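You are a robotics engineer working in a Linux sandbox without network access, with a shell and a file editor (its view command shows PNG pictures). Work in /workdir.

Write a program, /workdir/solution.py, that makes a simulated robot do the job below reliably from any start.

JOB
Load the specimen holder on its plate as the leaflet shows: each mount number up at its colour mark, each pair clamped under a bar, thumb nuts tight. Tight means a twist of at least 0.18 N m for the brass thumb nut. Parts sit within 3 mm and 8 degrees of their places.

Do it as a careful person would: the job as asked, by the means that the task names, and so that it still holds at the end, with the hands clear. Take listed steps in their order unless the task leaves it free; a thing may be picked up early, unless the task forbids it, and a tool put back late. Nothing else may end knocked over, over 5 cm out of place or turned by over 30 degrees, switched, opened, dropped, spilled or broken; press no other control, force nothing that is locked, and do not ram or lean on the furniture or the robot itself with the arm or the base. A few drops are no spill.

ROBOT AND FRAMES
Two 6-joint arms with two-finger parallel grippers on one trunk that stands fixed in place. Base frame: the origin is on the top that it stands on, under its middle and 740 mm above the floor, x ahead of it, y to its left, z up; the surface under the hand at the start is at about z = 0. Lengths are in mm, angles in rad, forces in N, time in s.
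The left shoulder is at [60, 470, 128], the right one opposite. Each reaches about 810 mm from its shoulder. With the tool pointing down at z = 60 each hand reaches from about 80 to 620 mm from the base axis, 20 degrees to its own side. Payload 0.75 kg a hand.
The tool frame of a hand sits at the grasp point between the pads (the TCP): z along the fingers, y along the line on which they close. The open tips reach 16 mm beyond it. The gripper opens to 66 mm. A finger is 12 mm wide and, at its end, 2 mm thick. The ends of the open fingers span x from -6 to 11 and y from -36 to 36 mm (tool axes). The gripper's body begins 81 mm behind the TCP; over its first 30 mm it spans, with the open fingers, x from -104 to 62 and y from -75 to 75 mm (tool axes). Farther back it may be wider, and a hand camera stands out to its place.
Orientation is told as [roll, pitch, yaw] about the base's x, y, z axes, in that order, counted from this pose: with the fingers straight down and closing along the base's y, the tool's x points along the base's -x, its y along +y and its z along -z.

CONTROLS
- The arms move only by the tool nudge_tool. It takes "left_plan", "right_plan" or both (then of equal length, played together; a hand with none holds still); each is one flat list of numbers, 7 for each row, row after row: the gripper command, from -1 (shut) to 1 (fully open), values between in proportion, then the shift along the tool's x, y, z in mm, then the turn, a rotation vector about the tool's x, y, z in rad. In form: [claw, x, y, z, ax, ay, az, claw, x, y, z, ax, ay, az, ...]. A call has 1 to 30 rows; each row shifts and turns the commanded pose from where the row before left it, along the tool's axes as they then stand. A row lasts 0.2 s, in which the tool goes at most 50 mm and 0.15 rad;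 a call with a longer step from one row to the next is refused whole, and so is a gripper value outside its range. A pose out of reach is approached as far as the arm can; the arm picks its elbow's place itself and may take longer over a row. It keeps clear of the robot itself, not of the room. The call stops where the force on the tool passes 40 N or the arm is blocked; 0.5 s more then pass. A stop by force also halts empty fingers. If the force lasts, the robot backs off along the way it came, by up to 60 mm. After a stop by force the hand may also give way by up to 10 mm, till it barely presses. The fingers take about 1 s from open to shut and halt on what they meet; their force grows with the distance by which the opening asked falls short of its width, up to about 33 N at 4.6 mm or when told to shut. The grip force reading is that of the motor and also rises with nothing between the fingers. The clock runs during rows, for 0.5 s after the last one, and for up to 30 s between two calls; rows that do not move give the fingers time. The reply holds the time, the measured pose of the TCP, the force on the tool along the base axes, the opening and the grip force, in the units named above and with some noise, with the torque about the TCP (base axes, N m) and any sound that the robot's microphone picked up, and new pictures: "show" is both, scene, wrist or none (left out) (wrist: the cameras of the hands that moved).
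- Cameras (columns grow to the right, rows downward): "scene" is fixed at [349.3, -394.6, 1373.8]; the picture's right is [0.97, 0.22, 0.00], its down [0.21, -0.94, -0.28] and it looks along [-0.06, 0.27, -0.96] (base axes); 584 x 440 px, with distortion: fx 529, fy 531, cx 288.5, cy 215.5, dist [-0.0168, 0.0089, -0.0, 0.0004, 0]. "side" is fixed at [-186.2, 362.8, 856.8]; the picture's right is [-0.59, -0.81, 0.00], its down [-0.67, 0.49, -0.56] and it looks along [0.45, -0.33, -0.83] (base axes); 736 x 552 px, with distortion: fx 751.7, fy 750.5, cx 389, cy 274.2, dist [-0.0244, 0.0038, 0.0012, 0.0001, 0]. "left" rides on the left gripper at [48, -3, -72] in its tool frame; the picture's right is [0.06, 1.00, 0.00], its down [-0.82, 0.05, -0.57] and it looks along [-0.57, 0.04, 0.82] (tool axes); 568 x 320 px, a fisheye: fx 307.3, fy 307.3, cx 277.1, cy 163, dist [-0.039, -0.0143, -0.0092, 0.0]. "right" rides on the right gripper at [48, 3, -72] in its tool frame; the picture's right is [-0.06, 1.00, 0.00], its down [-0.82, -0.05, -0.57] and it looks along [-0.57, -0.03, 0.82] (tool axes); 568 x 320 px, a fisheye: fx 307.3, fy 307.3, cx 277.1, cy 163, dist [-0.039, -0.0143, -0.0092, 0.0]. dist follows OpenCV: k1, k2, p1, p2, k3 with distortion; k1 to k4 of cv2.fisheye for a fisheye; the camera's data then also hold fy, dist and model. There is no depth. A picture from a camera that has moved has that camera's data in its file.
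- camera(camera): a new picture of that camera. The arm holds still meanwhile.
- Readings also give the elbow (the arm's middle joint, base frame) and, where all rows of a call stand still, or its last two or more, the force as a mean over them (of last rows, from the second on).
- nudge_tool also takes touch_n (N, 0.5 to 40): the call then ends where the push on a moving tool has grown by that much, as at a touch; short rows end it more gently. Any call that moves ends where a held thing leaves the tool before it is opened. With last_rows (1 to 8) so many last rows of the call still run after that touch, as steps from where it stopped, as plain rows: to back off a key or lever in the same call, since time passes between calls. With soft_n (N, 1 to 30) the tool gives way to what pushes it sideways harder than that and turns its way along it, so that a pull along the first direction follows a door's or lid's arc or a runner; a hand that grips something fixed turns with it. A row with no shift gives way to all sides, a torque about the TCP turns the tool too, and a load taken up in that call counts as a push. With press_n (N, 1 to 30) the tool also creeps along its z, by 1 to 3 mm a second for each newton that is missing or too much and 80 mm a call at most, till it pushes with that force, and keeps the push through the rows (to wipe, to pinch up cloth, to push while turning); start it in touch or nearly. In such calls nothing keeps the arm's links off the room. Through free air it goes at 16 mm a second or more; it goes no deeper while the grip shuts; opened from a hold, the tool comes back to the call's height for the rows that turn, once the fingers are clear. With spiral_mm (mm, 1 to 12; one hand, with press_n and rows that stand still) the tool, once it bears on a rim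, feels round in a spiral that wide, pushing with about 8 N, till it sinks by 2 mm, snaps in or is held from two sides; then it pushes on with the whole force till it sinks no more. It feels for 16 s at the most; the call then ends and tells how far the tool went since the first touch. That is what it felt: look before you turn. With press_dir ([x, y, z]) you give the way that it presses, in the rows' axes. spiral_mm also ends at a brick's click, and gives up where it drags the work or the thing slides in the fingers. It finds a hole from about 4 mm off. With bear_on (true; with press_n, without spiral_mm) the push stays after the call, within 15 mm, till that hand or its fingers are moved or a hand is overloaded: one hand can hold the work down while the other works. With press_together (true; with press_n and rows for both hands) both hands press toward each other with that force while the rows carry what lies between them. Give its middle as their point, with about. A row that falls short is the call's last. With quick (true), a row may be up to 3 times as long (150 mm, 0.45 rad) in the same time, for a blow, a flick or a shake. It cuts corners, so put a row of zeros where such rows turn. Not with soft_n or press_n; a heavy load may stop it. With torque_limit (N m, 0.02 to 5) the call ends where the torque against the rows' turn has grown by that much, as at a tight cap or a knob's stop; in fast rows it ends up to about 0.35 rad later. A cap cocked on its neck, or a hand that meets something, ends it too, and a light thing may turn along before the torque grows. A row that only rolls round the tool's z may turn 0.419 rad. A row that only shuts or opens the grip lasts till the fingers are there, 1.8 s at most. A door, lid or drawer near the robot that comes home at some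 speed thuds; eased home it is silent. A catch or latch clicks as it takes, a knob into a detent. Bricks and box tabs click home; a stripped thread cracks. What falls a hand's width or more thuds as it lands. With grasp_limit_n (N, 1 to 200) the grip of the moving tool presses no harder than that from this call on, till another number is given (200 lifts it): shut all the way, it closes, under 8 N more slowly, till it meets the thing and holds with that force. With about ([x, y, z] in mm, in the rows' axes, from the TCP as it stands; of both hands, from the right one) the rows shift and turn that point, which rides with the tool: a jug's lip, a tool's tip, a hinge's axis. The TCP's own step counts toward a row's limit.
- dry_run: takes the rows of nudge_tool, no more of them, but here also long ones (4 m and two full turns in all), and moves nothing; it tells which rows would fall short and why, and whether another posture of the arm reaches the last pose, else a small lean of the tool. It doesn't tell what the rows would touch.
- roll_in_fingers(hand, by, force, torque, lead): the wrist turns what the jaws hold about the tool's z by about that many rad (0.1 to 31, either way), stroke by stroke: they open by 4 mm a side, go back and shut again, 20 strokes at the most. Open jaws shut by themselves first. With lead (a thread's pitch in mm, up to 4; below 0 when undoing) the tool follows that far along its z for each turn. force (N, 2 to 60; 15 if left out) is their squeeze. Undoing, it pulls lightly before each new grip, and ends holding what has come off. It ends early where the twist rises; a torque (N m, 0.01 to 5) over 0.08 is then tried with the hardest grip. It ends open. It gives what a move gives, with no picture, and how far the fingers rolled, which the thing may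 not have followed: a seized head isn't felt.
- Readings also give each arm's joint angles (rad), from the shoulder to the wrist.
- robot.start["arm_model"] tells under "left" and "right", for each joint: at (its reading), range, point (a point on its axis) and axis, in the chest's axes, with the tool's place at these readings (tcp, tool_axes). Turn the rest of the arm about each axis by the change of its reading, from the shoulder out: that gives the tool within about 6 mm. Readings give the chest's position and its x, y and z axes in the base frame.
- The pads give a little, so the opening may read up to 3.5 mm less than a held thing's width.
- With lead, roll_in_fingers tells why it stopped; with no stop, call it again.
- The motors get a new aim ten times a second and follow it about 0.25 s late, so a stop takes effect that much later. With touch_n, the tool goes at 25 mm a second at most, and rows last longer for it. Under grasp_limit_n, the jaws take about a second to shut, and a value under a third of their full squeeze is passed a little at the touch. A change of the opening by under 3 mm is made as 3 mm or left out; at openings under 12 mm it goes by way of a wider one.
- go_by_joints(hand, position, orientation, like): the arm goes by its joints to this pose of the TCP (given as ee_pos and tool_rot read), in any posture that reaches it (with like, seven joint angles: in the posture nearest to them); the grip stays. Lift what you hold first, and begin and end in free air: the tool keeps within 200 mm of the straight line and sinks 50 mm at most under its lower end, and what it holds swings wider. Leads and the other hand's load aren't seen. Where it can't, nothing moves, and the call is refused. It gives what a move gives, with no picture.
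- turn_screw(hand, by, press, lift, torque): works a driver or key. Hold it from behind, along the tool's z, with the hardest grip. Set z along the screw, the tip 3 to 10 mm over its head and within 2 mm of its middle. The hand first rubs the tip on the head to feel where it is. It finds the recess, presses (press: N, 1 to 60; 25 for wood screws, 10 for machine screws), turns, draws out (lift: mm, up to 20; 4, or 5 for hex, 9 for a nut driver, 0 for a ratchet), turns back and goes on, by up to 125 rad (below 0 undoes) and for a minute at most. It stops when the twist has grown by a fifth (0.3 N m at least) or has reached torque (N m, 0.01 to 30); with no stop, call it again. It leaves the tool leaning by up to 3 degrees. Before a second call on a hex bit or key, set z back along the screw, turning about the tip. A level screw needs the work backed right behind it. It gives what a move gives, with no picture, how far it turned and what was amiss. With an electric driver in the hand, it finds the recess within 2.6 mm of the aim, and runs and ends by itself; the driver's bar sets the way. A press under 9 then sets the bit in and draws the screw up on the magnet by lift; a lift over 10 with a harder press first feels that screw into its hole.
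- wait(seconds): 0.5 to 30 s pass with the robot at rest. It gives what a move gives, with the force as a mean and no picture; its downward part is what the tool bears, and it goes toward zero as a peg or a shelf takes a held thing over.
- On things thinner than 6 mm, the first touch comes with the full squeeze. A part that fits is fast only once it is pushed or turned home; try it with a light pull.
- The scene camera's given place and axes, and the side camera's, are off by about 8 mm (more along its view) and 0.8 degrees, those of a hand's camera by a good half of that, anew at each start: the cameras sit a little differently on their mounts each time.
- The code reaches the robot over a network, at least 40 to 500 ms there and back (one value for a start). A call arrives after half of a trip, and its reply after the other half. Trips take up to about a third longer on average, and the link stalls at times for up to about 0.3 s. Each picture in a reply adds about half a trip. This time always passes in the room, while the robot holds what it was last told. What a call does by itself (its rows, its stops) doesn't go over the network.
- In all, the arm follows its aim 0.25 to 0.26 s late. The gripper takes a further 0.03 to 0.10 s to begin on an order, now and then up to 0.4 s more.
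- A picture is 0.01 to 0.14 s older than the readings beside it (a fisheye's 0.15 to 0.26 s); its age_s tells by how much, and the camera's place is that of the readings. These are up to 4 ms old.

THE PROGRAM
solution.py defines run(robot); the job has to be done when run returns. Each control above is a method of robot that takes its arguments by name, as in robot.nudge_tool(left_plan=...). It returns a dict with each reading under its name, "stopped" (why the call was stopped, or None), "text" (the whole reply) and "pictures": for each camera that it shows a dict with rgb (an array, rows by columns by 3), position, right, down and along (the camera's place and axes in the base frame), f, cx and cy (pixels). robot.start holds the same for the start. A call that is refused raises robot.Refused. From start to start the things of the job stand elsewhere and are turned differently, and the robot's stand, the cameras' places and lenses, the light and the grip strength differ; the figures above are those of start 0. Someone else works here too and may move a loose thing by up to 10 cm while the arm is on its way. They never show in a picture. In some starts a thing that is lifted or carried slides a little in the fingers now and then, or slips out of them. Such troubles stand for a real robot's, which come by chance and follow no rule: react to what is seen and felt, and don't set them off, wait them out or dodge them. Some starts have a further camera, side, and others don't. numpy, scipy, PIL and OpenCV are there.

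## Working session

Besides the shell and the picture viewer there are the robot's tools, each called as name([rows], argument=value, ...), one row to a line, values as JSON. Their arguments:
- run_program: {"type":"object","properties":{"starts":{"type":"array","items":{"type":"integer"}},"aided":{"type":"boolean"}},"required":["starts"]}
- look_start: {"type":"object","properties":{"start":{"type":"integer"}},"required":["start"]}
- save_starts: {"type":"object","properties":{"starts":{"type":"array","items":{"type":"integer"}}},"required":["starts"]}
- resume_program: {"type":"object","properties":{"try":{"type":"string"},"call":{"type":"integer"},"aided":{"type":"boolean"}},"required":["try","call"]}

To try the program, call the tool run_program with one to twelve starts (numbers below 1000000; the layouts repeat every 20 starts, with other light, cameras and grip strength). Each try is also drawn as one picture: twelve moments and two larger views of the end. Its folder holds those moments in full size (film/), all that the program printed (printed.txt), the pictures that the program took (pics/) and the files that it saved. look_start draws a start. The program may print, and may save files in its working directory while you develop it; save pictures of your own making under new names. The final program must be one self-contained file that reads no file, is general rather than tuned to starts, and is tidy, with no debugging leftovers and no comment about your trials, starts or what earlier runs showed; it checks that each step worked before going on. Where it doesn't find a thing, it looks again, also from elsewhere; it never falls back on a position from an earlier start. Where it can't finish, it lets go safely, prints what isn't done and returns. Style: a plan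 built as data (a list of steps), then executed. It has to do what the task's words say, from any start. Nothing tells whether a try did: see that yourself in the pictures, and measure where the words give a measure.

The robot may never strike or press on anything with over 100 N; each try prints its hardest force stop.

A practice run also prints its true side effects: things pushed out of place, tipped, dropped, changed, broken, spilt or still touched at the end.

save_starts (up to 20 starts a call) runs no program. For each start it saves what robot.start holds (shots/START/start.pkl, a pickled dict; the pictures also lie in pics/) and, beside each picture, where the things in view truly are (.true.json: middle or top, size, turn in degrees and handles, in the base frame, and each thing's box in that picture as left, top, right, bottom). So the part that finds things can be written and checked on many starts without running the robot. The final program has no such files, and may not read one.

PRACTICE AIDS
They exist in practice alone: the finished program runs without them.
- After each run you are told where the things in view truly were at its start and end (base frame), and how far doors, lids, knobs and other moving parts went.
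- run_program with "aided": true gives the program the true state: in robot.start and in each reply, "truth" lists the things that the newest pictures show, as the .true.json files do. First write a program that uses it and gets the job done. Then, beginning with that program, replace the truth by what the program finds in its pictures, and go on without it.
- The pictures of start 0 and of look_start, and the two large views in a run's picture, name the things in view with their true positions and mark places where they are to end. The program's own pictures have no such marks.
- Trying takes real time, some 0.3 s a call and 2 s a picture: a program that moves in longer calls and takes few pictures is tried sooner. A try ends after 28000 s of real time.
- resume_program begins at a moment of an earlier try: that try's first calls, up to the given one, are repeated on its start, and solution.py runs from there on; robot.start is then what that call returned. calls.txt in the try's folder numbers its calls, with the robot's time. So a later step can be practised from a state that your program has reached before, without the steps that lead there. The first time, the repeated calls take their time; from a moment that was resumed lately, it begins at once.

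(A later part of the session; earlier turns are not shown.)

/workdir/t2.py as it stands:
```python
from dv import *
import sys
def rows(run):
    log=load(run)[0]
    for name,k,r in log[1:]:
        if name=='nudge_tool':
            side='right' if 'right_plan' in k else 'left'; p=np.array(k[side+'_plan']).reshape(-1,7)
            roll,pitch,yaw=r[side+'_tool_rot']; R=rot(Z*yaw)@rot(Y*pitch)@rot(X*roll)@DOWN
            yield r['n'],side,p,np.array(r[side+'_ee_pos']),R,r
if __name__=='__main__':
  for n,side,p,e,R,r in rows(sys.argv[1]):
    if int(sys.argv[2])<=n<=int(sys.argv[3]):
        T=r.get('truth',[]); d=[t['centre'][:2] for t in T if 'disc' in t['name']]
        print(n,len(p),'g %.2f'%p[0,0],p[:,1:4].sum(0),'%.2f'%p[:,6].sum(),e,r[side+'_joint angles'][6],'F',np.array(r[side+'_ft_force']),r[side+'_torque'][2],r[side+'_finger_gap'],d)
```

```bash
cd /workdir && cat src/d_parts.py src/e_station.py
```

```text
# ---------------------------------------------------------------- finding the parts

# Tests on a colour's logarithms against the board's wood: red over green, blue over green, and brightness.
TINTS = {
    'red': lambda r, b, l: (r > 0.62) & (b > -0.6),
    'green': lambda r, b, l: (r < -0.35) & (b < np.minimum(0.4, -0.3 - r)),
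    'black': lambda r, b, l: (abs(r + 0.25) < 0.2) & (b > 0.2) & (b < 0.9) & (l < 0.1) | (l < -2.1) & (abs(r) < 0.45),
    'brass': lambda r, b, l: (b < -0.52) & (r > -0.4) & (r < 0.8) & (l > -3.6) | (l > -0.3) & (r < -0.2) & (b < 0.25),
    'steel': lambda r, b, l: (abs(r + 0.3) < 0.25) & (b > 0.25) & (b < 0.9) & (l > -1.2),
}
STOCK = {('disc', 'steel'): 1, ('bar', 'black'): 3, ('mount', 'red'): 2, ('mount', 'green'): 2,
         ('mount', 'black'): 2, ('nut', 'brass'): 3}
LIKENESS = {'disc': 0.57, 'mount': 0.72, 'bar': 0.7, 'nut': 0.67}  # the least score of a true find
WOOD = np.array([(x, y, BOARD_TOP) for x in range(-112, 116, 8) for y in range(-392, 393, 8)])
LEAFLET = Thing('leaflet', Shape([box(40, 213, -20, 330, (40, 0))]), pose((127, 0, 0), rot(Y * 36 * DEG)))


def in_sight(view, P, things, margin):
    shown = view.shows(P)
    for thing in things:
        shown[shown] = ~thing.hides(P[shown], view.eye, margin)
    return shown


def wood_colour(view, things):
    """The logarithm of the board's colour in this view, or None if it shows too little of it."""
    P = WOOD[(np.abs(WOOD[:, :2]).max(1) > PLATE_HALF + 12) & (np.linalg.norm(WOOD - view.eye, axis=1) < 350)]
    P = P[in_sight(view, P, [BOARD], -0.3) & in_sight(view, P, things, 3)]
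    return np.median(np.log(view.sample(view.pixels(P[None]))[0] + 0.003), axis=0) if len(P) > 30 else None


def shades(view, P):
    """The colours at points, in the terms of TINTS."""
    red, green, blue = np.moveaxis(np.log(view.sample(view.pixels(P)) + 0.003) - view.wood, -1, 0)
    return np.array([red - green, blue - green, (red + green + blue) / 3])


def tinted(view, P, colour):
    """Which of the points (an array of rows of them) show that colour."""
    return TINTS[colour](*shades(view, P))


def inside(view, thing, others):
    """A row of points that show a thing, from just inside its edges."""
    return (thing.p + 0.78 * (edges_in(view, [thing], others)[:, :3] - thing.p))[None]


def has_colour(view, thing, others):
    """Whether a thing shows its colour and, if it is the disc, its marks where they belong."""
    if thing.kind == 'disc':
        patch = np.array(list(itertools.product((-3, 0, 3), (-7, 0, 7), (DISC_TOP,))))
        shares = []
        for colour in ('red', 'green'):
            P = apply(thing.T @ flat(polar(60, MARKS[colour]), MARKS[colour]), patch)
            P = P[in_sight(view, P, others, 1) & in_sight(view, P, [thing], -0.3)]
            if len(P) > 3:
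                shares.append(tinted(view, P[None], colour).mean())
        return bool(shares) and np.mean(shares) > 0.5
    P = inside(view, thing, others)
    least = 0.22 if thing.colour == 'brass' else 0.4  # a gleam may whiten most of a nut
    return P.size > 0 and tinted(view, P, thing.colour).mean() > least


def beside(view, E, mm):
    """Far points on the lines of sight that pass edge samples at that distance, on either side."""
    rays = E[:, :3] - view.eye
    aside = mm * unit(np.cross(rays, E[:, 3:]))
    return view.eye + 1.5 * np.vstack([rays + aside, rays - aside])


def stands_out(view, thing, others):
    """Whether a thing's colour ends at its outline."""
    P = beside(view, edges_in(view, [thing], others), 4)
    P = P[in_sight(view, P, [thing, *others], 2)]
    if len(P) == 0:
        return True
    own = np.median(shades(view, inside(view, thing, others))[:, 0], axis=1)
    return np.all(np.abs(shades(view, P[None])[:, 0].T - own) < (0.22, 0.35, 0.9), axis=1).mean() < 0.3


def exposure(view, thing, others):
    """The share of a thing's outline that the view shows."""
    return len(edges_in(view, [thing], others)) / len(thing.edges_from(view.eye))


def align(view, thing, others, trust, expected=None, reaches=(5, 4, 3)):
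    """Moves a thing to where the view shows it and tells how well it fits there."""
    expected = thing.T if expected is None else expected
    fit(view, edges_in(view, [thing], others), thing, expected, trust, reaches)
    E, faint = edges_in(view, [thing], others), False
    if thing.colour == 'black':  # its edges hardly show against itself or other black things
        dark = [t for t in (thing, *others) if t.colour == 'black']
        faint = np.any([t.hides(beside(view, E, 1), view.eye, 0) for t in dark], axis=0).reshape(2, -1).all(0)
    return fit(view, E, thing, expected, trust, (3, 2, 2), faint)


def slid(view, thing, pixels):
    """The thing's pose after a move at its own height by which its picture moves so far."""
    return shifted(thing.T, view.onto(view.pixels(thing.p) + pixels, thing.p[2]) - thing.p)


class Relief:
    """The heights of upright things on a grid over the bench; low and high allow for a cell of doubt sideways."""
    CELL, SIZE = 2.0, np.array([300, 560])
    GRID = np.dstack([CELL * (np.moveaxis(np.indices(SIZE), 0, -1) - SIZE / 2), np.zeros(SIZE)])

    def __init__(self, things, under=None):
        self.top = np.zeros(self.SIZE) if under is None else under.top.copy()
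        for thing in things:
            (x0, y0), (x1, y1) = np.transpose(self.cells(thing.p + np.outer((-1, 1), [thing.shape.radius + 4] * 3)))
            top = self.top[x0:x1, y0:y1]
            top[:] = np.maximum(top, thing.top_under(self.GRID[x0:x1, y0:y1].reshape(-1, 3)).reshape(top.shape))
        self.low, self.high = cv2.erode(self.top, np.ones((3, 3))), cv2.dilate(self.top, np.ones((3, 3)))

    def cells(self, P):
        return tuple(np.moveaxis(np.clip(np.round(P[..., :2] / self.CELL + self.SIZE / 2), 0, self.SIZE - 1).astype(int), -1, 0))

    def clearance(self, P):
        """How far a set of points (or each of several sets) is above the ground."""
        return np.min(P[..., 2] - self.low[self.cells(P)], axis=-1)

    def carries(self, P, centre, within):
        """Whether a set of points (or each of several sets) touches the ground on all sides of its centre."""
        touching = P[..., 2] - self.high[self.cells(P)] < within
        outward = (P - centre[..., None, :]) @ np.array([polar(1, a) for a in np.arange(8) * np.pi / 4]).T
        return np.all(np.any(touching[..., None] & (outward > -1), axis=-2), axis=-1)


BARE = Relief([BOARD, RACKS])


def squared(thing):
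    """The thing's pose, turned the short way onto a side on which it can lie."""
    up = thing.T[2, :3]
    sides = {'disc': [Z], 'bar': [Z, -Z, Y, -Y]}.get(thing.kind, [Z, -Z, unit(up * (1, 1, 0))])
    side = thing.T[:3, :3] @ max(sides, key=lambda side: side @ up)
    return pose(thing.p, rot(unit(np.cross(side, Z)) * np.arccos(min(1, side[2]))) @ thing.T[:3, :3])


def lies_flat(thing):
    return np.linalg.norm(gap(squared(thing), thing.T)) < 2.5 * DEG


FLAT = spread(np.array([6, 6, 0.25]), np.array([0.05, 0.05, 10]))
TILTED, FREE = spread(np.array([6, 6, 0.7]), 10), spread(np.array([6, 6, 5]), 10)


def rest_flat(view, thing, ground, others):
    """The fits of a thing that lies squarely on each level along the line of sight that would carry it."""
    thing = thing.at(squared(thing))
    body, pixel = thing.points - thing.p, view.pixels(thing.p)
    centres = np.array([view.onto(pixel, z - body[:, 2].min()) for z in range(0, 76, 3)])
    fits = []
    for level in np.unique(ground.low[ground.cells(centres[:, None] + body)].max(1)):
        there = thing.at(pose(view.onto(pixel, level - body[:, 2].min()), thing.T[:3, :3]))
        if ground.clearance(there.points) > -1 and ground.carries(there.points, there.p, 1.5):
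            there.score = align(view, there, others, FLAT).quality
            fits += [there] * bool(ground.carries(there.points, there.p, 1.5))
    return fits


def rest_tilted(view, thing, ground, others):
    """The fit of a thing at its tilt, moved along the line of sight till the ground carries it, if it can."""
    shifts = np.array(sorted(range(-14, 15), key=abs))[:, None] * unit(thing.p - view.eye)
    P = thing.points + shifts[:, None]
    carried = (ground.clearance(P) > -0.5) & ground.carries(P, thing.p + shifts, 2)
    thing = thing.at(shifted(thing.T, shifts[carried.argmax()]))
    thing.score = align(view, thing, others, TILTED).quality - (0.08 if carried.any() else 0.22)
    return thing


def rested(view, thing, ground, others):
    """A loose thing fitted to the view so that it rests on something, with the score of that fit."""
    fits = rest_flat(view, thing, ground, others) if lies_flat(thing) else []
    if not any(t.score > 0.82 for t in fits):
        free = thing.at(max(fits, key=lambda t: t.score, default=thing).T)
        align(view, free, others, FREE, reaches=(9, 7, 5, 4, 3) if thing.kind == 'disc' else (5, 4, 3))
        if np.linalg.norm(gap(squared(free), free.T)) < 15 * DEG:
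            fits += rest_flat(view, free, ground, others)
        fits.append(rest_tilted(view, free, ground, others))
    return max(fits, key=lambda t: t.score)


def is_real(view, thing, ground, others, leniency):
    """Whether a fitted thing is more than a chance likeness."""
    return (thing.score + leniency > LIKENESS[thing.kind] and has_colour(view, thing, others)
            and (thing.score > 0.8 or stands_out(view, thing, others))
            and min(ground.clearance(thing.points), LEAFLET.distance(thing.points).min()) > -3.5)


def is_sure(thing):
    return thing.score > LIKENESS[thing.kind] + 0.05 and not thing.doubted


def postures(kind):
    """The ways in which a part may lie, roughly: the usual ones, then the others."""
    def turned(step, tilts, axis=Y, period=360):
        return [rot(Z * a * DEG) @ rot(axis * t * DEG) for t in tilts for a in range(0, period, step)]
    return {'disc': [turned(6, [0])],
            'bar': [turned(10, [0], period=180), turned(10, [90], X, 180) + turned(12, [20, 40]) + turned(12, [40], X)],
            'mount': [[np.eye(3)], turned(30, [25, 55]) + turned(20, [90], period=180)],
            'nut': [[np.eye(3)], turned(30, [30, 60, 120, 150]) + turned(20, [90]) + [rot(Y * np.pi)]]}[kind]


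def recognise(view, kind, colour, pixel, ground, others, leniency):
    """The part of that sort which the view shows near the pixel, or None."""
    found = []
    for rank, turns in enumerate(postures(kind)):
        tried = []
        for R in turns:
            thing = Thing(kind, SHAPES[kind], pose(view.onto(pixel, 25), R), colour)
            for _ in range(2):
                thing.T = pose(view.onto(pixel, thing.p[2] - 0.7 * ground.clearance(thing.points)), R)
            span = int(4 + 0.55 * thing.shape.radius * view.f[0] / np.linalg.norm(thing.p - view.eye))
            E = edges_in(view, [thing])
            if len(E) > 25:
                score, shift = view.slide(E, min(span, 44))
                tried.append((score / len(E) ** 0.5, thing.at(slid(view, thing, shift))))
        for _, thing in sorted(tried, key=lambda t: -t[0])[:3 + 5 * rank]:
            thing = rested(view, thing, ground, others)
            whole = exposure(view, thing, []) > (0.7 if lies_flat(thing) or kind == 'disc' else 0.85)
            if whole and exposure(view, thing, others) > 0.5 and is_real(view, thing, ground, others, leniency):
                found.append(thing)
        if any(thing.score > LIKENESS[kind] + 0.1 for thing in found):
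            break
    return max(found, key=lambda thing: thing.score, default=None)


def blobs(view, kind, colour, hiding):
    """Pixels at the middles of patches of that colour and about the size of that part, on the board and round it."""
    size = {'disc': 100, 'bar': 22}.get(kind, 26)
    x, y = np.meshgrid(np.arange(-260, 230, 2.0), np.arange(-250, 251, 2.0) + np.clip(view.eye[1], -280, 280))
    P = np.dstack([x, y, np.full_like(x, 22)])
    near = np.hypot(x - view.eye[0], y - view.eye[1]) < 1.2 * (view.eye[2] - 22)
    near[near] = view.shows(P[near])
    near &= tinted(view, P, colour)
    near[near] = in_sight(view, P[near], hiding, 2)
    density, around = (cv2.GaussianBlur(near.astype(np.float32), (0, 0), size / k) for k in (7, 3))
    density -= 0.6 * around
    peaks = (density > 0.25) & (density >= cv2.dilate(density, np.ones((int(size / 2) | 1,) * 2)))
    patches, spots = cv2.connectedComponents(near.astype(np.uint8))[1], []
    for peak in np.argwhere(peaks)[np.argsort(-density[peaks])]:
        p, patch = P[tuple(peak)], P[patches == patches[tuple(peak)]]
        if kind == 'bar' and len(patch) < 500:
            p = patch.mean(0)
        if all(np.linalg.norm(p - other) > size / 2 for other in spots):
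            spots.append(p)
    return [view.pixels(p) for p in spots[:10]]


# ---------------------------------------------------------------- the station

SIDES = {'left': 1, 'right': -1}
BENCH = Thing('bench', Shape([box(2000, 2000, -100, 0)]), np.eye(4))
UNSEEN = Thing('unseen', Shape([box(2000, 2000, -100, BOARD_TOP + 22)]
                               + [box(2000, 1000, -100, 62, (0, side * 1415)) for side in (-1, 1)]), np.eye(4))

# Looks over an arm's own half of the board, from which it also learns its errors:
# x, y toward its own side, height, yaw toward its own side, lean (mm, degrees).
LESSONS = [(-30, 60, 190, 0, 0), (-30, 60, 160, -85, 0), (-60, 60, 110, -40, -18), (-40, 55, 130, 60, 15),
           (0, 200, 150, 90, 0), (0, 300, 150, 90, 0), (0, 390, 150, 90, 0), (-30, 330, 120, -20, -12)]


def gaze(p, height, yaw, lean=0.0, angle=24 * DEG):
    """The tool pose from which the hand's camera sees p, `height` beyond the grasp point, between the fingers."""
    return hand_pose(p, yaw, lean) @ pose(((72 + height) * np.tan(angle) - 48, 0, -height))


def find_board(picture):
    """Where the robot's base stands in the work's frame, by a fixed camera's picture, or None."""
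    given = given_pose(picture)
    view = View(picture, shifted(given, -320 * X))
    wide = itertools.product((-60, 60), range(-240, 241, 120), range(-12, 13, 3))
    search_camera(view, [BOARD], [lambda T, s=s: flat((s[0], s[1], 0), s[2] * DEG) @ T for s in wide], 44)
    close = itertools.product((-30, 0, 30), (-1.5, 0, 1.5))
    search_camera(view, [BOARD], [lambda T, s=s: flat(Z * s[0], s[1] * DEG) @ T for s in close], 10)
    match = locate_camera(view, [BOARD], [], spread(60, 3))
    if match.hits < 200:
        return None
    board = given @ inv(view.T)
    return inv(flat(board[:3, 3] * (1, 1, 0), yaw_of(board)))


def search_hand_camera(view, things, wide):
    """Finds a hand camera's pose from far off."""
    rolled = lambda shift, roll: lambda T: shifted(T, shift) @ flat((0, 0, 0), roll * DEG)
    places = (-25, 0, 25) if wide else (0,)
    search_camera(view, things, [rolled((x, y, z), roll) for x in places for y in places
                                 for z in (-16, 0, 16) for roll in range(-8, 9, 2)], 44)
    search_camera(view, things, [rolled((x, y, z), roll) for x in (-8, 0, 8) for y in (-8, 0, 8)
                                 for z in (-7, 0, 7) for roll in (-1.2, 0, 1.2)], 20)
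    return locate_camera(view, things, [], spread(15, 5), (8, 6, 5, 4, 4))


class Station:
    """The arms, and what is known of the things on the bench."""

    def __init__(self, robot):
        self.robot, self.arms = robot, {side: Arm(robot, side) for side in SIDES}
        self.loose, self.placed, self.wood, self.last_seen = [], [], {}, {}
        self.held = self.hold = None  # the part in a hand and its pose in the tool's frame
        self.busy = set(SIDES)
        self.in_view = []  # the loose parts that the last look showed
        self.leniency = 0.0  # toward poor likenesses; it grows when a search is in vain
        self.lost = None  # a part that has to be found again, where it was last

    # -- getting about

    def obstacles(self):
        mast = Thing('mast', Shape([cylinder(65, 0, 1500)]), self.arms['left'].base)
        return [BENCH, BOARD, RACKS, LEAFLET, mast] + self.placed + self.loose

    def room(self, P, without=None):
        """How near the points come to each obstacle."""
        return np.array([t.distance(P).min() for t in self.obstacles() if t is not without])

    def travel(self, arm, goal):
        """Takes the hand up, across and down to the goal, no higher than the things on the way ask for."""
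        if self.busy - {arm.side}:
            self.park(self.arms[(self.busy - {arm.side}).pop()])
        self.busy.add(arm.side)
        self.cross(arm, goal)

    def cross(self, arm, goal):
        start, P = arm.tool, hand_points(max(arm.grip, arm.opening))
        if self.held:
            P = np.vstack([P, apply(self.hold, self.held.shape.points)])
        far = np.linalg.norm(gap(goal, start)[:3])
        for height in range(50, 300, 8):
            ends = [shifted(T, Z * max(0, height - T[2, 3])) for T in (start, goal)]
            swept = np.vstack([apply(arm.tool_at(q), P) for q in arm.path(ends[1:], 18, ends[0])])
            if min(self.room(swept).min(), UNSEEN.distance(swept).min()) > 9 + min(9, far / 35):
                break
        else:
            raise Trouble(f'the {arm.side} hand finds no free way')
        joints = arm.path(ends[:1], 14) + arm.path(ends[1:], 35, ends[0]) + arm.path([goal], 14, ends[1])
        arm.drive(joints, min(0.5 + far / 200, 1))
        log('  crossed', round(far), gap(arm.tool, goal)[:3])  #dev

    def park(self, arm):
        self.cross(arm, arm.base @ hand_pose((80, 270 * SIDES[arm.side], 220)))
        self.busy.discard(arm.side)

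    def visit(self, arm, T):
        """Takes the empty hand to a pose to look from, if it can be there."""
        P = apply(T, hand_points(OPEN))
        if arm.joints_for(T) is None or min(self.room(P).min(), UNSEEN.distance(P).min()) < 15:
            return False
        arm.grip = OPEN
        self.travel(arm, T)
        return True

    # -- looking

    def look(self, arm):
        """Takes a picture with a hand and brings all that it shows up to date."""
        view, others, self.in_view = arm.picture(), self.placed + self.loose, []
        if self.held:
            self.sight_held(arm, view)
            others = others + [self.held]
        if len(arm.sightings) < 3:
            match = search_hand_camera(view, [BOARD], wide=not arm.sightings)
        else:
            match = locate_camera(view, [BOARD], others, spread(2.5, 0.6), (7, 5, 4))
        predicted = arm.tool @ arm.mount
        log('  look', arm.side, match.hits, round(match.share, 2), gap(view.T, predicted)[:3], gap(view.T, predicted)[3:] / DEG)  #dev
        if match.share > 0.6 and match.hits > (40 if len(arm.sightings) >= 3 else 70):
            arm.learn(view, match)
        view.T = arm.tool @ arm.mount
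        if self.held:
            self.held.T = arm.tool @ self.hold
        wood = wood_colour(view, others)
        view.wood = self.wood[arm.side] = self.wood.get(arm.side) if wood is None else wood
        if len(arm.sightings) >= 3 and view.wood is not None:
            ground = Relief(self.placed, BARE)
            self.track(view, ground)
            self.detect(view, ground)
        return view

    def others(self, thing=None):
        return [t for t in self.placed + self.loose + [self.held] if t and t is not thing]

    def known(self, sort):
        return [t for t in self.others() if t.sort == sort]

    def track(self, view, ground):
        """Refits the loose parts in view, and forgets those that are no longer there."""
        for thing in list(self.loose):
            others = self.others(thing)
            shown = exposure(view, thing, others)
            if np.linalg.norm(thing.p - view.eye) > 260 or shown < (0.35 if thing.kind == 'disc' else 0.6):
                continue
            fitted, coloured = rested(view, thing, ground, others), has_colour(view, thing, others)
            real = is_real(view, fitted, ground, others, self.leniency + 0.08)
            if coloured and not (real and is_sure(fitted)):
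                anew = recognise(view, *thing.sort, view.pixels(thing.p), ground, others, self.leniency)
                if anew and (not real or anew.score > fitted.score + 0.04):
                    fitted, real = anew, True
            if real:
                thing.T, thing.score = fitted.T, fitted.score
                self.in_view.append(thing)
            elif shown > 0.75 and not (coloured and is_sure(thing)):
                log('   forget', thing.kind, thing.colour, thing.p, round(fitted.score, 2))  #dev
                self.forget(thing)
            else:
                thing.score -= 0.06

    def forget(self, thing):
        self.loose.remove(thing)
        self.last_seen[thing.sort] = thing.p

    def detect(self, view, ground):
        """Looks for parts of the sorts of which not all are surely known."""
        for sort, count in STOCK.items():
            if sum(t not in self.loose or is_sure(t) for t in self.known(sort)) >= count:
                continue
            explained = lambda: [t for t in self.others() if t.colour == sort[1] and (t not in self.loose or t in self.in_view)]
            for pixel in blobs(view, *sort, [LEAFLET] + explained()):
                if not any(t.hides(view.onto(pixel, 0)[None], view.eye, 0)[0] for t in explained() if t in self.loose):
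                    sure = [t for t in self.others() if t not in self.loose or t in self.in_view and is_sure(t)]
                    self.note(recognise(view, *sort, pixel, ground, sure, self.leniency))
            for thing in sorted(self.known(sort), key=lambda t: (t in self.loose, t.doubted, -t.score))[count:]:
                self.loose.remove(thing)

    def note(self, thing):
        """Takes in a new find, in the place of any poorer ones that it overlaps."""
        merit = lambda t: np.inf if t not in self.loose + [thing] else t.score - LIKENESS[t.kind] + (t.kind == 'disc')
        rivals = [t for t in self.others() if thing and t.distance(thing.points).min() < -3.5]
        if thing and all(merit(t) < merit(thing) for t in rivals):
            log('   found', *thing.sort, thing.p, round(tilt_of(thing.T) / DEG), round(thing.score, 2))  #dev
            self.loose = [t for t in self.loose if t not in rivals] + [thing]
            self.in_view.append(thing)

    def sight_held(self, arm, view):
        """Measures how the held part sits between the fingers."""
        expected = arm.tool @ self.hold
        fits = []
        for slip in (0, 1):
            trust = spread(np.array([0.8, 0.5, 0.4 + 3 * slip]), np.array([1, 1.5 + 5 * slip, 1.5]), arm.tool[:3, :3])
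            thing = self.held.at(expected)
            if slip:
                thing.T = slid(view, thing, view.slide(edges_in(view, [thing]), 24)[1])
            thing.score = align(view, thing, [], trust, expected).quality - 0.06 * slip
            fits.append(thing)
        best = max(fits, key=lambda t: t.score)
        log('   loose', gap(inv(arm.tool) @ fits[1].T, self.hold)[:3], gap(inv(arm.tool) @ fits[1].T, self.hold)[3:] / DEG, true_gap(self.held.at(expected), arm.tool))  #dev
        log('   held', [round(t.score, 2) for t in fits], gap(inv(arm.tool) @ best.T, self.hold)[:3], gap(inv(arm.tool) @ best.T, self.hold)[3:] / DEG, 'at', (inv(arm.tool) @ best.T)[:3, 3])  #dev
        if best.score > 0.5:
            self.hold = inv(arm.tool) @ best.T
        self.held.T = arm.tool @ self.hold

    def get_bearings(self):
        """Finds the board, and lets each arm look over its half of it."""
        base = None
        for picture in (self.robot.start['pictures'].get(name) for name in ('scene', 'side')):
            base = find_board(picture) if base is None and picture else base
        if base is None:
            raise Trouble('the work board is not to be seen')
        for arm in self.arms.values():
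            arm.base = arm.rough_base = base
        for side, arm in self.arms.items():
            for x, y, height, yaw, lean in LESSONS:
                if self.visit(arm, gaze((x, y * SIDES[side], 20), height, yaw * SIDES[side] * DEG, lean * DEG)):
                    if len(arm.finger_sightings) < 2:
                        arm.sight_fingers()
                    self.look(arm)
            if len(arm.sightings) < 4 or not arm.finger_sightings:
                raise Trouble(f'the {side} hand cannot get its bearings')

    def search(self, near, found):
        """Looks round, from near a point outward, till found() holds."""
        grid = [np.array([x, y, 20.0]) for x in (-150, -50, 50) for y in range(-450, 451, 90)]
        grid.sort(key=lambda p: np.linalg.norm(p - near))
        looks = [(near, 110, yaw) for yaw in (0, 90, -90)] + [(p, 150, yaw) for yaw in (0, 90, -90) for p in grid]
        for p, height, yaw in looks:
            if found():
                return
            for arm in sorted(self.arms.values(), key=lambda arm: -p[1] * SIDES[arm.side] - 80 * (arm.side in self.busy)):
                if self.visit(arm, gaze(p, height, yaw * SIDES[arm.side] * DEG)):
                    self.look(arm)
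                    break
        if not found():
            raise Trouble('it is not to be seen')

    def find(self, sort):
        """The loose parts of a sort; if one was lost, or none is known, the hands first look for it."""
        loose = lambda: [t for t in self.known(sort) if t in self.loose]
        if self.lost:
            lost, self.lost = self.lost, None
            self.search(lost.p * (1, 1, 0) + 20 * Z, lambda: len(self.known((lost.kind, lost.colour))) == STOCK[lost.kind, lost.colour])
        self.search(self.last_seen.get(sort, 20 * Z), loose)
        return loose()
```

```bash
cd /workdir && cat src/f_job.py devhead.py
```

```text
# ---------------------------------------------------------------- handling

@dataclass(frozen=True)
class Handling:
    width: float  # between the pads
    grip: float  # how far over its origin it is gripped
    foot: float  # how far under its origin it ends
    entry: float  # how far it slides into its seat
    grips: int  # degrees between the ways to grip it
    turns: int  # degrees between the ways it fits its seat
    leans: tuple = (0, -12, 12, -20, 20)  # of the fingers against its axis, as it goes in


HANDLING = {'disc': Handling(24, 24.5, 0, 16, 15, 360), 'mount': Handling(30, 6.5, 11, 9, 15, 15),
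            'bar': Handling(16, 1.5, 5, 17, 180, 180), 'nut': Handling(26, 2, 7.5, 7, 15, 15, (0,))}
PAD = np.array([0.5, 0, 11.5])  # the spot between the pads that comes to the gripped spot
STRAIGHT = {kind: inv(hand_pose(Z * how.grip) @ pose(-PAD)) for kind, how in HANDLING.items()}  # plain holds
HOVER = 32
SWING = 2.8  # how far the wrist rolls either way to turn a nut
PITCH, STARTED = 1.0, 5.2  # the thread's, and how far over its seat a nut is after its first turn
SEATED, FIRM, TIGHT = 0.08, 0.13, 0.18  # twists of a nut, N m


@dataclass(frozen=True, eq=False)
class Step:
    """What is to be done with a part of a sort at a seat on the board (the disc) or on the disc (all others)."""
    name: str
    action: str
    sort: tuple
    seat: np.ndarray


PLAN = [Step('disc onto the pins', 'put', ('disc', 'steel'), pose(Z * PLATE_TOP))]
PLAN += [Step(f'{c} mount {i + 1} into its pocket', 'put', ('mount', c), pose(p + Z * (LEDGE + 11)))
         for c in MARKS for i, p in enumerate(POCKETS[c])]
PLAN += [Step(f'bar over the {c} pair', 'put', ('bar', 'black'), flat(p + Z * (LEDGE + 27), MARKS[c] + np.pi / 2))
         for c, p in STUDS.items()]
PLAN += [Step(f'nut {what} over the {c} pair', action, ('nut', 'brass'), pose(p + Z * (LEDGE + 39.5)))
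         for c, p in STUDS.items() for action, what in (('put', 'onto the stud'), ('tighten', 'tight'))]


class Job(Station):

    def __init__(self, robot):
        super().__init__(robot)
        self.done = {}  # the names of the steps that are done, with their parts

    # -- choosing how to move a part

    def strain(self, arm, T, opening, without, spare=0, wrist=0.0):
        """How awkward it is for the hand to take or leave a part at this pose; infinite if it cannot.

        With spare, room is kept for the part to sit in the fingers a little other than planned.
        """
        stretch = max(arm.stretch(T), arm.stretch(shifted(T, Z * 45)))
        if T[2, 2] > -0.6 or stretch > 0.99 - 0.015 * spare:
            return np.inf
        P = apply(T, hand_points(opening))
        room = self.room(P, without)
        q = arm.joints_for(T, 0.99) if room.min() > 1.2 * spare - 0.2 else None
        if q is None:
            return np.inf
        overhang = np.sum((np.abs(P[:, 1]) > BOARD_HALF[1] + 10) & (P[:, 2] < 65))
        return (np.sum(np.maximum(0, 7 - room) ** 2) + 2 * (arm.links.roll_sense * q[5] - wrist) ** 2
                + 30 * (1 + T[2, 2]) + 0.1 * overhang + 800 * max(0, stretch - 0.94))

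    def grasps(self, arm, part):
        """The ways for an arm to take a part, the best first: strain, tool pose in the part's frame, lean to its axis."""
        how, ways = HANDLING[part.kind], []
        for lean in how.leans if tilt_of(part.T) < 9 * DEG else range(-130, 131, 10):
            for turn in range(0, 360, how.grips):
                grasp = hand_pose(Z * how.grip, turn * DEG, lean * DEG) @ pose(-PAD)
                T = part.T @ grasp
                if abs(T[2, 1]) < 0.35:
                    strain = self.strain(arm, T, how.width + 12, part, 1) + 100 * T[2, 1] ** 2 + 3 * abs(lean)
                    ways += [(strain, grasp, lean)] * bool(strain < np.inf)
        return sorted(ways, key=lambda way: way[0])

    def placing(self, arm, part, hold, seat, period, tips=(0,), **terms):
        """The least strain of leaving a part at a seat, and the part's pose for it in the seat's frame.

        It may be turned by any multiple of the period, and tipped about the closing line by one of the given angles.
        """
        best, foot = (np.inf, None), HANDLING[part.kind].foot
        for tip in tips:
            tipped = part.at(pose(R=rot(hold[1, :3] * tip * DEG)))
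            tipped.T[2, 3] = -foot - tipped.points[:, 2].min()
            for turn in range(0, 360, period):
                offset = flat((0, 0, 0), turn * DEG) @ tipped.T
                strain = self.strain(arm, seat @ offset @ inv(hold), HANDLING[part.kind].width + 8, part, **terms) + 3 * abs(tip)
                best = min(best, (strain, offset), key=lambda b: b[0])
        return best

    def free_spots(self, part):
        """Places on the board to leave a part for the while, the nearest first."""
        spots = [flat((x, y, BOARD_TOP + HANDLING[part.kind].foot), np.pi / 2)
                 for x in (-111, -65, -20, 25, 70) for y in range(-360, 81, 20) if x < -100 or y < -120]
        things = [t for t in self.loose if t is not part]
        spots = [T for T in spots if float_height(part.at(T), self.supports()) > -1
                 and all(t.distance(part.at(T).points).min() > 22 for t in things)]
        return sorted(spots, key=lambda T: np.linalg.norm(T[:3, 3] - part.p))

    def choose(self, parts, seat):
        """The part, arm and grasp to go on with, and a spot on the way if the part cannot go straight to its seat."""
        how = HANDLING[parts[0].kind]
        ways = []
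        for part, arm in itertools.product(parts, self.arms.values()):
            grasps = self.grasps(arm, part)
            if how.turns == how.grips == 15:  # round: its turn in the hand does not matter at the seat
                grasps = {lean: (strain, grasp, lean) for strain, grasp, lean in reversed(grasps)}.values()
            extra = 100 * max(0, 0.7 - part.score) + 5 * (arm.side not in self.busy)
            ways += [(strain + extra, part, arm, grasp, lean) for strain, grasp, lean in grasps]
        ways.sort(key=lambda way: way[0])
        best, direct = np.inf, None
        for strain, part, arm, grasp, lean in ways:
            if strain < best and abs(lean) <= max(how.leans):
                strain += self.placing(arm, part, inv(grasp), seat, how.turns, spare=1)[0]
                if strain < best:
                    best, direct = strain, (part, arm, grasp, None)
        if direct:
            return direct
        plain = STRAIGHT[parts[0].kind]
        finishers = [arm for arm in self.arms.values() if self.placing(arm, parts[0], plain, seat, min(how.turns, how.grips), spare=1)[0] < np.inf]
        for _, part, arm, grasp, lean in ways:
            for spot in self.free_spots(part):
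                if (any(other.stretch(shifted(hand_pose(spot[:3, 3]), Z * 60)) < 0.965 for other in finishers)
                        and self.placing(arm, part, inv(grasp), spot, how.grips, self.tips(inv(grasp)), spare=1)[0] < np.inf):
                    return part, arm, grasp, spot
        raise Trouble('no hand can move it')

    @staticmethod
    def tips(hold):
        return range(-20, 21, 5) if -hold[2, 2] < np.cos(21 * DEG) else (0,)

    # -- taking and leaving

    def pick(self, arm, part, grasp):
        """Takes a part, unless a close look shows it other than it seemed."""
        how, seemed = HANDLING[part.kind], part.T
        arm.grip = how.width + 12
        self.travel(arm, part.T @ grasp @ pose((10, 0, -HOVER)))
        view = self.look(arm)
        if part in self.loose and part.score < 0.8:
            better = recognise(view, part.kind, part.colour, view.pixels(part.p), self.supports(), self.others(part))
            if better and better.score > part.score + 0.04:
                self.loose[self.loose.index(part)] = better
        change, T = gap(part.T, seemed), part.T @ grasp
        log(' pick', part.kind, part.colour, part.p, round(part.score, 2), 'change', change[:3], change[3:] / DEG, truth(part))  #dev
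        if (part not in self.loose or np.linalg.norm(change[:3]) > 8 or np.linalg.norm(change[3:]) > 10 * DEG
                or self.strain(arm, T, arm.grip, part) == np.inf):
            return False
        arm.move(T @ pose(-Z * 18), T @ pose(-Z * 4), pace=10)
        arm.settle(T, 1.3)
        log('   at', gap(T, arm.tool)[:3])  #dev
        arm.set_grip(0)
        log('   gripped', arm.opening, arm.reply[arm.side + '_grasp_force'])  #dev
        self.loose.remove(part)
        if not -5 < arm.opening - how.width < 2:
            raise Trouble('the fingers did not close on it')
        self.held, self.hold = part, inv(arm.tool) @ part.T
        self.hold[1, 3] -= apply(self.hold, Z * how.grip)[1]
        return True

    def carry(self, arm, T):
        """Takes the held part to a pose and looks from there."""
        self.travel(arm, T @ inv(self.hold))
        self.check_grip(arm)
        return self.look(arm)

    def check_grip(self, arm):
        if arm.opening < HANDLING[self.held.kind].width - 6:
            raise Trouble('it slipped out of the fingers')

    def let_go(self, arm, kind):
        """Opens the fingers as far as there is room, and draws the hand back."""
        width = HANDLING[kind].width
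        roomy = self.room(apply(arm.tool, hand_points(width + 12))).min() > 1.5
        arm.set_grip(width + (12 if roomy else 7))
        arm.move(arm.tool @ pose(-Z * HOVER), pace=8)

    def set_down(self, arm, spot):
        """Leaves the held part upright at a free spot."""
        part, how = self.held, HANDLING[self.held.kind]
        for attempt in range(2):
            offset = self.placing(arm, part, self.hold, spot, how.grips, self.tips(self.hold))[1]
            if offset is None:
                raise Trouble('there is no room to put it down')
            if attempt == 0:
                self.carry(arm, shifted(spot @ offset, Z * 26))
        if any(t.distance(part.at(spot).points).min() < 8 for t in self.loose):
            raise Trouble('something is in the way')
        T = spot @ offset @ inv(self.hold)
        arm.move(shifted(T, Z * 5), pace=10)
        arm.move(shifted(T, -Z * 1), pace=3, trust=0)
        log(' set down', gap(T, arm.tool)[:3])  #dev
        part.T, self.held = pose(spot[:3, 3], levelled(arm.tool @ self.hold)[:3, :3]), None
        self.loose.append(part)
        self.let_go(arm, part.kind)
        self.look(arm)

    def fetch(self, step):
        """Gets a part for this step into a hand that can put it in its seat."""
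        for leg in range(8):
            part, arm, grasp, spot = self.choose(self.find(step.sort), self.host().T @ step.seat)
            log('choose', arm.side, part.p, round(tilt_of(part.T) / DEG), None if spot is None else spot[:3, 3])  #dev
            if self.pick(arm, part, grasp):
                if spot is None:
                    return arm
                self.set_down(arm, spot)
        raise Trouble('it cannot be got hold of')

    # -- putting parts in

    def host(self):
        """What the next part goes onto."""
        return self.placed[0] if self.placed else BOARD

    def sight_host(self, view):
        """The pose of what the next part goes onto, as this view shows it."""
        seen = self.host().at(self.host().T)
        match = align(view, seen, self.others(self.host()), spread(1.5, np.array([0.4, 0.4, 1])))
        log('   host', match.hits, round(match.share, 2), gap(seen.T, self.host().T)[:3], gap(seen.T, self.host().T)[3:] / DEG)  #dev
        return seen.T if match.share > 0.5 and match.hits > 40 else self.host().T

    def line_up(self, arm, step):
        """Brings the held part close over its seat, and tells where that is."""
        part, how = self.held, HANDLING[self.held.kind]
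        seat = self.host().T @ step.seat
        offset = self.placing(arm, part, self.hold, seat, how.turns, wrist=-SWING * (part.kind == 'nut'))[1]
        if offset is None:
            raise Trouble('the hand has no room at its seat')
        above = max(how.entry + 12, PLATE_TOP + STUD_TOP + 16 + how.foot - seat[2, 3] if self.placed else 0)
        view = self.carry(arm, shifted(seat @ offset, Z * above))
        for attempt in range(3):
            goal = self.sight_host(view) @ step.seat @ offset
            if np.linalg.norm(self.miss(arm, goal)[:2]) < 3 and self.miss(arm, goal)[2] < how.entry + 15:
                break
            arm.settle(shifted(goal, Z * self.miss(arm, goal)[2]) @ inv(self.hold), 2.5)
            arm.move(shifted(goal, Z * (how.entry + 11)) @ inv(self.hold), pace=10)
            view = self.look(arm)
        return goal

    def miss(self, arm, goal):
        return gap(arm.tool @ self.hold, goal)

    def lower(self, arm, goal, height, trust=0.0):
        """Takes the held part to that height over the goal, and tells by how much it stays higher."""
        arm.move(shifted(goal, Z * height) @ inv(self.hold), pace=5, trust=trust)
        log('   lower', height, self.miss(arm, goal)[:3], self.miss(arm, goal)[3:] / DEG, arm.reply[arm.side + '_ft_force'])  #dev
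        return self.miss(arm, goal)[2] - height

    def approach(self, arm, goal):
        """Lowers the held part to just over the mouth of its seat, in steps that each correct the one before."""
        entry = HANDLING[self.held.kind].entry
        for height in (8, 5.5, 3.5, 2.5, 2):
            self.lower(arm, goal, entry + height, 0.5)
            if height < 4 and np.linalg.norm(self.miss(arm, goal)[:2]) < 0.8:
                break

    def slide_in(self, arm, goal):
        """Slides the held part into its seat, with a wiggle where it catches, and tells if it got home."""
        entry = HANDLING[self.held.kind].entry
        for height in (entry - 5, -4):
            lag = self.lower(arm, goal, height)
            for radius in (2, 3.5, 5):
                if lag < (3 if height > 0 else 5.5):
                    break
                arm.wiggle(radius)
                lag = self.miss(arm, goal)[2] - height
                log('   wiggled', radius, self.miss(arm, goal)[:3], arm.reply[arm.side + '_ft_force'])  #dev
            if lag > (3.5 if height > 0 else 6.5):
                return False
        return True

    def start_thread(self, arm, goal):
        """Sets the held nut on its stud and turns it, and tells if the thread drew it down."""
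        self.lower(arm, goal, HANDLING['nut'].entry - 2.5)
        before = self.miss(arm, goal)[2]
        arm.roll(SWING)
        miss = self.miss(arm, goal)
        log('   first', before, miss[:3], arm.reply[arm.side + '_ft_force'], arm.twist, truth(self.held))  #dev
        if before - miss[2] > 0.5 and np.linalg.norm(miss[:2]) < 2.5:
            return True
        arm.roll(-SWING)
        return False

    def put(self, step):
        """Gets a part and puts it into its seat."""
        arm = self.fetch(step)
        kind = self.held.kind
        for attempt in range(4):
            goal = self.line_up(arm, step)
            self.approach(arm, goal)
            if self.start_thread(arm, goal) if kind == 'nut' else self.slide_in(arm, goal):
                break
            arm.move(shifted(arm.tool, Z * (HANDLING[kind].entry + 14 - self.miss(arm, goal)[2])), pace=8)
        else:
            raise Trouble('it does not go into its seat')
        part = self.held
        part.T, self.held = self.host().T @ shifted(step.seat, Z * STARTED * (kind == 'nut')), None
        self.placed.append(part)
        self.let_go(arm, kind)
        self.confirm(arm, part)
        return part

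    def sits(self, view, part):
        """Where the view shows a placed part, if that is at its place."""
        others = self.others(part)
        there = part.T if part.kind == 'disc' else self.sight_host(view) @ inv(self.host().T) @ part.T
        seen = part.at(there)
        match = align(view, seen, others, spread(2, np.array([2, 2, 5])))
        off = gap(seen.T, there)
        log(' sits', part.kind, match.hits, round(match.quality, 2), off[:3], off[3:] / DEG, truth(part))  #dev
        if (match.quality > 0.5 and np.linalg.norm(off[:2]) < 2.5 and abs(off[2]) < 4.5
                and np.linalg.norm(off[3:]) < 6.5 * DEG and has_colour(view, seen, others)):
            return seen.T

    def confirm(self, arm, part):
        """Makes sure that a placed part is at its place, by looks from other sides if need be."""
        for yaw in (None, 0, -90, 90):
            if yaw is None or self.visit(arm, gaze(part.p, 70, yaw * DEG)):
                seen = self.sits(self.look(arm), part)
                if seen is not None:
                    part.T = flat((*seen[:2, 3], PLATE_TOP), yaw_of(seen)) if part.kind == 'disc' else part.T
                    return
        self.placed.remove(part)
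        self.done = {name: thing for name, thing in self.done.items() if thing is not part}
        self.lost = part
        raise Trouble(f'the {part.kind} is not at its place')

    # -- tightening

    def regrip(self, arm, nut):
        """Opens the fingers round a nut on its stud, winds the wrist back and takes the nut again."""
        how = HANDLING['nut']
        arm.set_grip(how.width + 9)
        arm.roll(-SWING)
        T = hand_pose(nut + Z * (how.grip + PAD[2]), yaw_of(arm.tool) + np.pi)
        arm.move(T, pace=8)
        arm.settle(T, 1.3)
        log('   regrip', gap(arm.tool, T)[:3])  #dev
        arm.set_grip(0)
        if not -4 < arm.opening - how.width < 2:
            raise Trouble('the fingers did not close on the nut')

    def stroke(self, arm, free, pace):
        """Turns the gripped nut as far as the wrist goes, or till the twist grows no more; tells the most it was.

        The twists of the nut running free are gathered in free, as the wrist's own friction.
        """
        twists = [0.0]
        while arm.wrist < SWING - 0.1 and (max(twists) < FIRM or np.argmax(twists) > len(twists) - 4):
            arm.roll(min(arm.wrist + (0.1 if twists[-1] > SEATED else pace), SWING))
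            twists.append(arm.twist - np.median(free))
            free += [arm.twist] * bool(max(twists[-2:]) < SEATED)
            if len(twists) > 80:
                raise Trouble('the wrist does not turn')
        log('   stroke', np.array(twists[1:]), round(np.median(free), 3), arm.reply[arm.side + '_ft_force'], arm.opening, arm.reply[arm.side + '_grasp_force'])  #dev
        return max(twists)

    def tighten(self, step):
        """Turns a nut down stroke by stroke, and then takes it anew and twists it till it has often enough been tight."""
        seat = self.host().T @ step.seat
        nut = min(self.placed, key=lambda part: np.linalg.norm(part.p - seat[:3, 3]))
        ways = [(*self.placing(arm, nut, STRAIGHT['nut'], seat, 15, wrist=-SWING), arm) for arm in self.arms.values()]
        _, offset, arm = min(ways, key=lambda way: way[0] + 20 * (way[2].side not in self.busy))
        if offset is None:
            raise Trouble('the hand has no room at the nut')
        arm.grip = HANDLING['nut'].width + 9
        self.travel(arm, shifted(nut.T @ offset, Z * HOVER) @ inv(STRAIGHT['nut']))
        there = (self.sight_host(self.look(arm)) @ step.seat)[:3, 3]
        arm.settle(shifted(arm.tool, (there - apply(arm.tool, PAD)) * (1, 1, 0)), 2)
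        free, peaks = [0.03], []
        for _ in range(18):
            self.regrip(arm, there + Z * (nut.p[2] - seat[2, 3]))
            peak = self.stroke(arm, free, 0.2 if peaks else 0.41)
            log('     ', round(nut.p[2] - seat[2, 3], 1), truth(nut))  #dev
            nut.T = shifted(nut.T, -Z * min(PITCH * (arm.wrist + SWING) / (2 * np.pi), nut.p[2] - seat[2, 3]))
            if peak > FIRM:
                peaks.append(peak)
            if len(peaks) > 3 and sum(peak > TIGHT + 0.02 for peak in peaks) > 2 or len(peaks) > 7:
                break
        self.let_go(arm, 'nut')
        if max(peaks, default=0) < TIGHT:
            raise Trouble('the nut does not get tight')
        nut.T = seat
        self.confirm(arm, nut)
        return nut

    # -- the whole job

    def recover(self):
        """Frees the hand after trouble: it draws back, and puts down what it still holds."""
        for arm in [self.arms[side] for side in self.busy]:
            if not self.held:
                arm.back_off(min(OPEN, arm.opening + 9) if arm.opening > 5 else arm.grip)
            for attempt in range(3):
                if self.held:
                    with suppress(Trouble):
                        self.put_aside(arm)

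    def put_aside(self, arm):
        part = self.held
        part.T = arm.tool @ self.hold
        arm.back_off(0)
        if arm.opening < HANDLING[part.kind].width - 6:
            self.lost, self.held = part, None
            return
        for spot in self.free_spots(part):
            if self.placing(arm, part, self.hold, spot, HANDLING[part.kind].grips, self.tips(self.hold), spare=1)[0] < np.inf:
                return self.set_down(arm, spot)

    def to_do(self):
        return [step for step in PLAN if step.name not in self.done]

    def run(self):
        failures = Counter()
        try:
            self.get_bearings()
            while self.to_do() and failures[self.to_do()[0]] < 4:
                step = self.to_do()[0]
                log('STEP', step.name); mark(self)  #dev
                try:
                    self.done[step.name] = getattr(self, step.action)(step)
                except Trouble as trouble:
                    print(f'{step.name}: {trouble}')
                    log('TROUBLE', trouble, self.held and (self.held.kind, (self.arms[min(self.busy)].tool @ self.hold)[:3, 3], truth(self.held.at(self.arms[min(self.busy)].tool @ self.hold))))  #dev
                    failures[step] += 1
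                    self.recover()
        except Trouble as trouble:
            print(trouble)
        for side in sorted(self.busy):
            with suppress(Trouble):
                self.park(self.arms[side])
        for step in self.to_do():
            print('Not done:', step.name)


def run(robot):
    Job(robot).run()


# ================================================================ development harness
import os, sys, pickle, time, traceback, copy
sys.path.insert(0, '/workdir')
from rec import Recorder
np.set_printoptions(precision=2, suppress=True, linewidth=250, legacy='1.25')
DEV = {}
def log(*a):
    if 'f' in DEV: print('[%d %.0f]' % (DEV['R'].n, next((l[2]['clock'] for l in DEV['R'].log[::-1] if l[2].get('clock')), 0)), *a, file=DEV['f'], flush=True)
    elif DEV.get('echo'): print(*a)
def truth(part):
    R = DEV.get('R'); T = R and R.truth
    if not T: return ''
    y0 = {1: 65, 16: 65, 13: 15}.get(int(os.getcwd().split('start')[-1].split('_')[0]) % 20, -35)
    key = {'mount': part.colour + ' bolt', 'bar': 'clamp bar'}.get(part.kind, part.kind)
    c = [(np.array(t['centre']) - (320, y0, 0), t['yaw'], t['tilt']) for t in T if key in t['name']]
    return ('true', *min(c, key=lambda t: np.linalg.norm(t[0][:2] - part.p[:2]))) if c else 'no truth'
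def true_gap(part, tool):
    t = truth(part)
    return ('true-hold', (t[1] - part.p) @ tool[:3, :3], t[3]) if isinstance(t, tuple) else ''
def freeze(x):
    if isinstance(x, Thing): return ('THING', x.kind, x.colour, x.T.copy(), x.score, {k: v for k, v in x.__dict__.items() if k not in ('kind', 'colour', 'T', 'score', 'shape')})
    if isinstance(x, list): return [freeze(t) for t in x]
    return copy.copy(x)
def thaw(x):
    if isinstance(x, tuple) and x and isinstance(x[0], str) and x[0] == 'THING':
        t = Thing(x[1], SHAPES[x[1]], x[3], x[2], x[4]); t.__dict__.update(x[5]); return t
    if isinstance(x, list): return [thaw(t) for t in x]
    return x
def snapshot(job):
    done = {k: job.placed.index(v) for k, v in job.done.items()}
    arms = {s: {k: freeze(v) for k, v in a.__dict__.items() if k not in ('robot', 'links', 'reply')} for s, a in job.arms.items()}
    return dict(arms=arms, job={k: freeze(v) for k, v in job.__dict__.items() if k not in ('robot', 'arms', 'done')}, done=done)
def restore(job, snap):
    for s, d in snap['arms'].items(): job.arms[s].__dict__.update({k: thaw(v) for k, v in d.items()})
    job.__dict__.update({k: thaw(v) for k, v in snap['job'].items()})
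    job.done = {k: job.placed[i] for k, i in snap.get('done', {}).items()}
def mark(job):
    if 'f' in DEV: DEV.setdefault('snaps', {})[DEV['R'].n] = snapshot(job); log('MARK')
real_look = Station.look
def dev_look(self, arm, *a, **k):
    before = snapshot(self) if 'f' in DEV else None
    view = real_look(self, arm, *a, **k)
    if 'f' in DEV:
        copy = lambda ts: [(t.kind, t.colour, t.T.copy(), t.score) for t in ts if t]
        DEV.setdefault('looks', {})[DEV['R'].n] = dict(side=arm.side, T=view.T, tool=arm.tool, q=arm.q, opening=arm.opening, wood=view.wood,
            loose=copy(self.loose), placed=copy(self.placed), held=copy([self.held]), sighted=arm.sightings[-1][1] if arm.sightings else None, before=before, after=snapshot(self))
    return view
Station.look = dev_look
def run(robot):
    DEV['R'] = R = Recorder(robot); DEV['f'] = open('out.txt', 'w')
    try:
        if robot.start.get('clock', 1) > 0:
            old, n = open('/workdir/resume.txt').read().split()
            R.start = pickle.load(open(f'/workdir/runs/{old}/log.pkl', 'rb'))[0][2]; R.log[0] = ('start', {}, R.start); R.n = int(n)
            job = Job(R); restore(job, pickle.load(open(f'/workdir/runs/{old}/snaps.pkl', 'rb'))[int(n)]); Job.get_bearings = lambda s: None
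        else:
            job = Job(R)
        job.run()
    except Exception:
        log(traceback.format_exc()); print(traceback.format_exc()[-400:])
    finally:
        R.save(); pickle.dump(DEV.get('looks'), open('looks.pkl', 'wb')); pickle.dump(DEV.get('snaps'), open('snaps.pkl', 'wb')); log('END cpu', round(time.process_time()))
```

```bash
cd /workdir && cat t3.py && ls runs | tail -30 && python t3.py 022_start17 022_start11 2>&1 | cut -c1-220 | head -70
```

```text
from t2 import *
# all strokes that reached a firm twist: twist, walk along the tool's x and y since the twist rose
for run in sys.argv[1:]:
    cur=[]; 
    for n,side,p,e,R,r in list(rows(run))+[(0,'left',np.ones((1,7)),0,0,0)]:
        pure=p[0,0]==-1 and len(p)<=2 and not p[:,1:6].any()
        if pure: cur.append((n,p[:,6].sum(),e,R,r[side+'_torque'][2]-0.03,r[side+'_finger_gap'],r[side+'_grasp_force']))
        else:
            if len(cur)>1 and max(c[4] for c in cur[1:])>0.13:
                i=max(0,next(i for i,c in enumerate(cur) if i and c[4]>0.08)-1); c0=cur[i]
                print(run[4:],cur[0][0],'F%.0f'%c0[6],'T',' '.join('%2.0f'%(100*c[4]) for c in cur[i+1:]),'| x',' '.join('%.1f'%((c[2]-c0[2])@c[3][:,0]) for c in cur[i+1:]),'| y %.1f'%((cur[-1][2]-c0[2])@cur[-1][3][:,1]),'gap',cur[-1][5])
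            cur=[]
013_start3
014_start0
015_start0
015_start1
016_start1
017_start1
018_start1
019_start0
019_start1
019_start10
019_start2
019_start4
019_start5
019_start6
019_start7
019_start8
019_start9
020_start2
021_start2
022_start11
022_start12
022_start13
022_start14
022_start15
022_start16
022_start17
022_start18
022_start19
022_start3
023_start14
start17 378 F32 T 16 18 19 24 17 16 | x 0.0 0.3 0.0 0.4 -0.1 -0.2 | y -0.4 gap 24.6
start17 400 F32 T 28 27 24 23 | x 0.3 0.4 0.3 0.4 | y -0.2 gap 24.6
start17 409 F32 T 14  9 12 23 25 22 19 13 | x -0.2 -0.4 -0.7 -0.8 -0.9 -1.1 -1.2 -1.3 | y -0.3 gap 24.6
start17 423 F32 T 16  9 13 22 29 22 11 12 | x 0.2 0.3 0.4 0.0 0.3 0.6 1.2 1.6 | y 0.6 gap 24.6
start17 556 F32 T  9 12 15 19 20 28 20  6  3 | x 0.0 0.0 0.1 0.4 0.8 1.0 1.5 2.8 10.5 | y 0.2 gap 12.2
start11 376 F32 T 17 10 12 24 27 30 34 25 25 19 | x -0.0 -0.3 -1.2 -1.1 -1.0 -0.9 -0.7 -0.0 0.5 0.5 | y 1.2 gap 24.5
start11 400 F32 T 20 22 13 17 24 27 19 19 16 | x -1.7 -2.3 -2.6 -2.7 -3.0 -3.4 -4.0 -3.9 -4.5 | y -0.8 gap 24.5
start11 413 F31 T 32 22 19 17 | x 0.3 0.5 0.5 0.6 | y -0.1 gap 24.5
start11 423 F32 T 29 25 21 16 | x -1.1 -1.1 -1.2 -1.3 | y 0.0 gap 24.5
start11 552 F31 T 11 22 23 30 31 33 31 20 23 | x -0.1 -0.1 -0.2 -0.4 -0.3 -0.5 -0.2 0.1 0.8 | y 0.1 gap 24.5
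start11 576 F32 T 14 16 18 27 23 21 16 | x -0.8 -0.8 -1.1 -1.3 -1.5 -1.7 -2.0 | y -0.3 gap 24.5
start11 588 F32 T 20 18 19 22 23 25 19  8 14 | x -0.4 0.2 -0.1 -0.4 -0.2 -0.4 -0.6 -0.3 -0.4 | y -0.2 gap 24.5
start11 602 F31 T 30 15 18 20 | x 0.2 1.0 0.6 0.9 | y 0.2 gap 24.5
start11 753 F32 T 12 18 21 24 27 22 16 10 | x 0.2 0.5 0.6 0.7 1.0 1.5 1.7 2.6 | y 0.0 gap 24.5
start11 765 F32 T 20 26 31 31 23 17 | x -1.2 -1.3 -1.4 -1.4 -1.4 -1.5 | y 0.6 gap 24.8
start11 776 F32 T 29 26 19 12 | x 0.0 0.4 1.0 1.5 | y 0.1 gap 24.5
start11 785 F32 T 11 18 27 25 23 18 | x -0.6 -1.1 -1.4 -1.4 -1.8 -2.1 | y -0.1 gap 24.8
```

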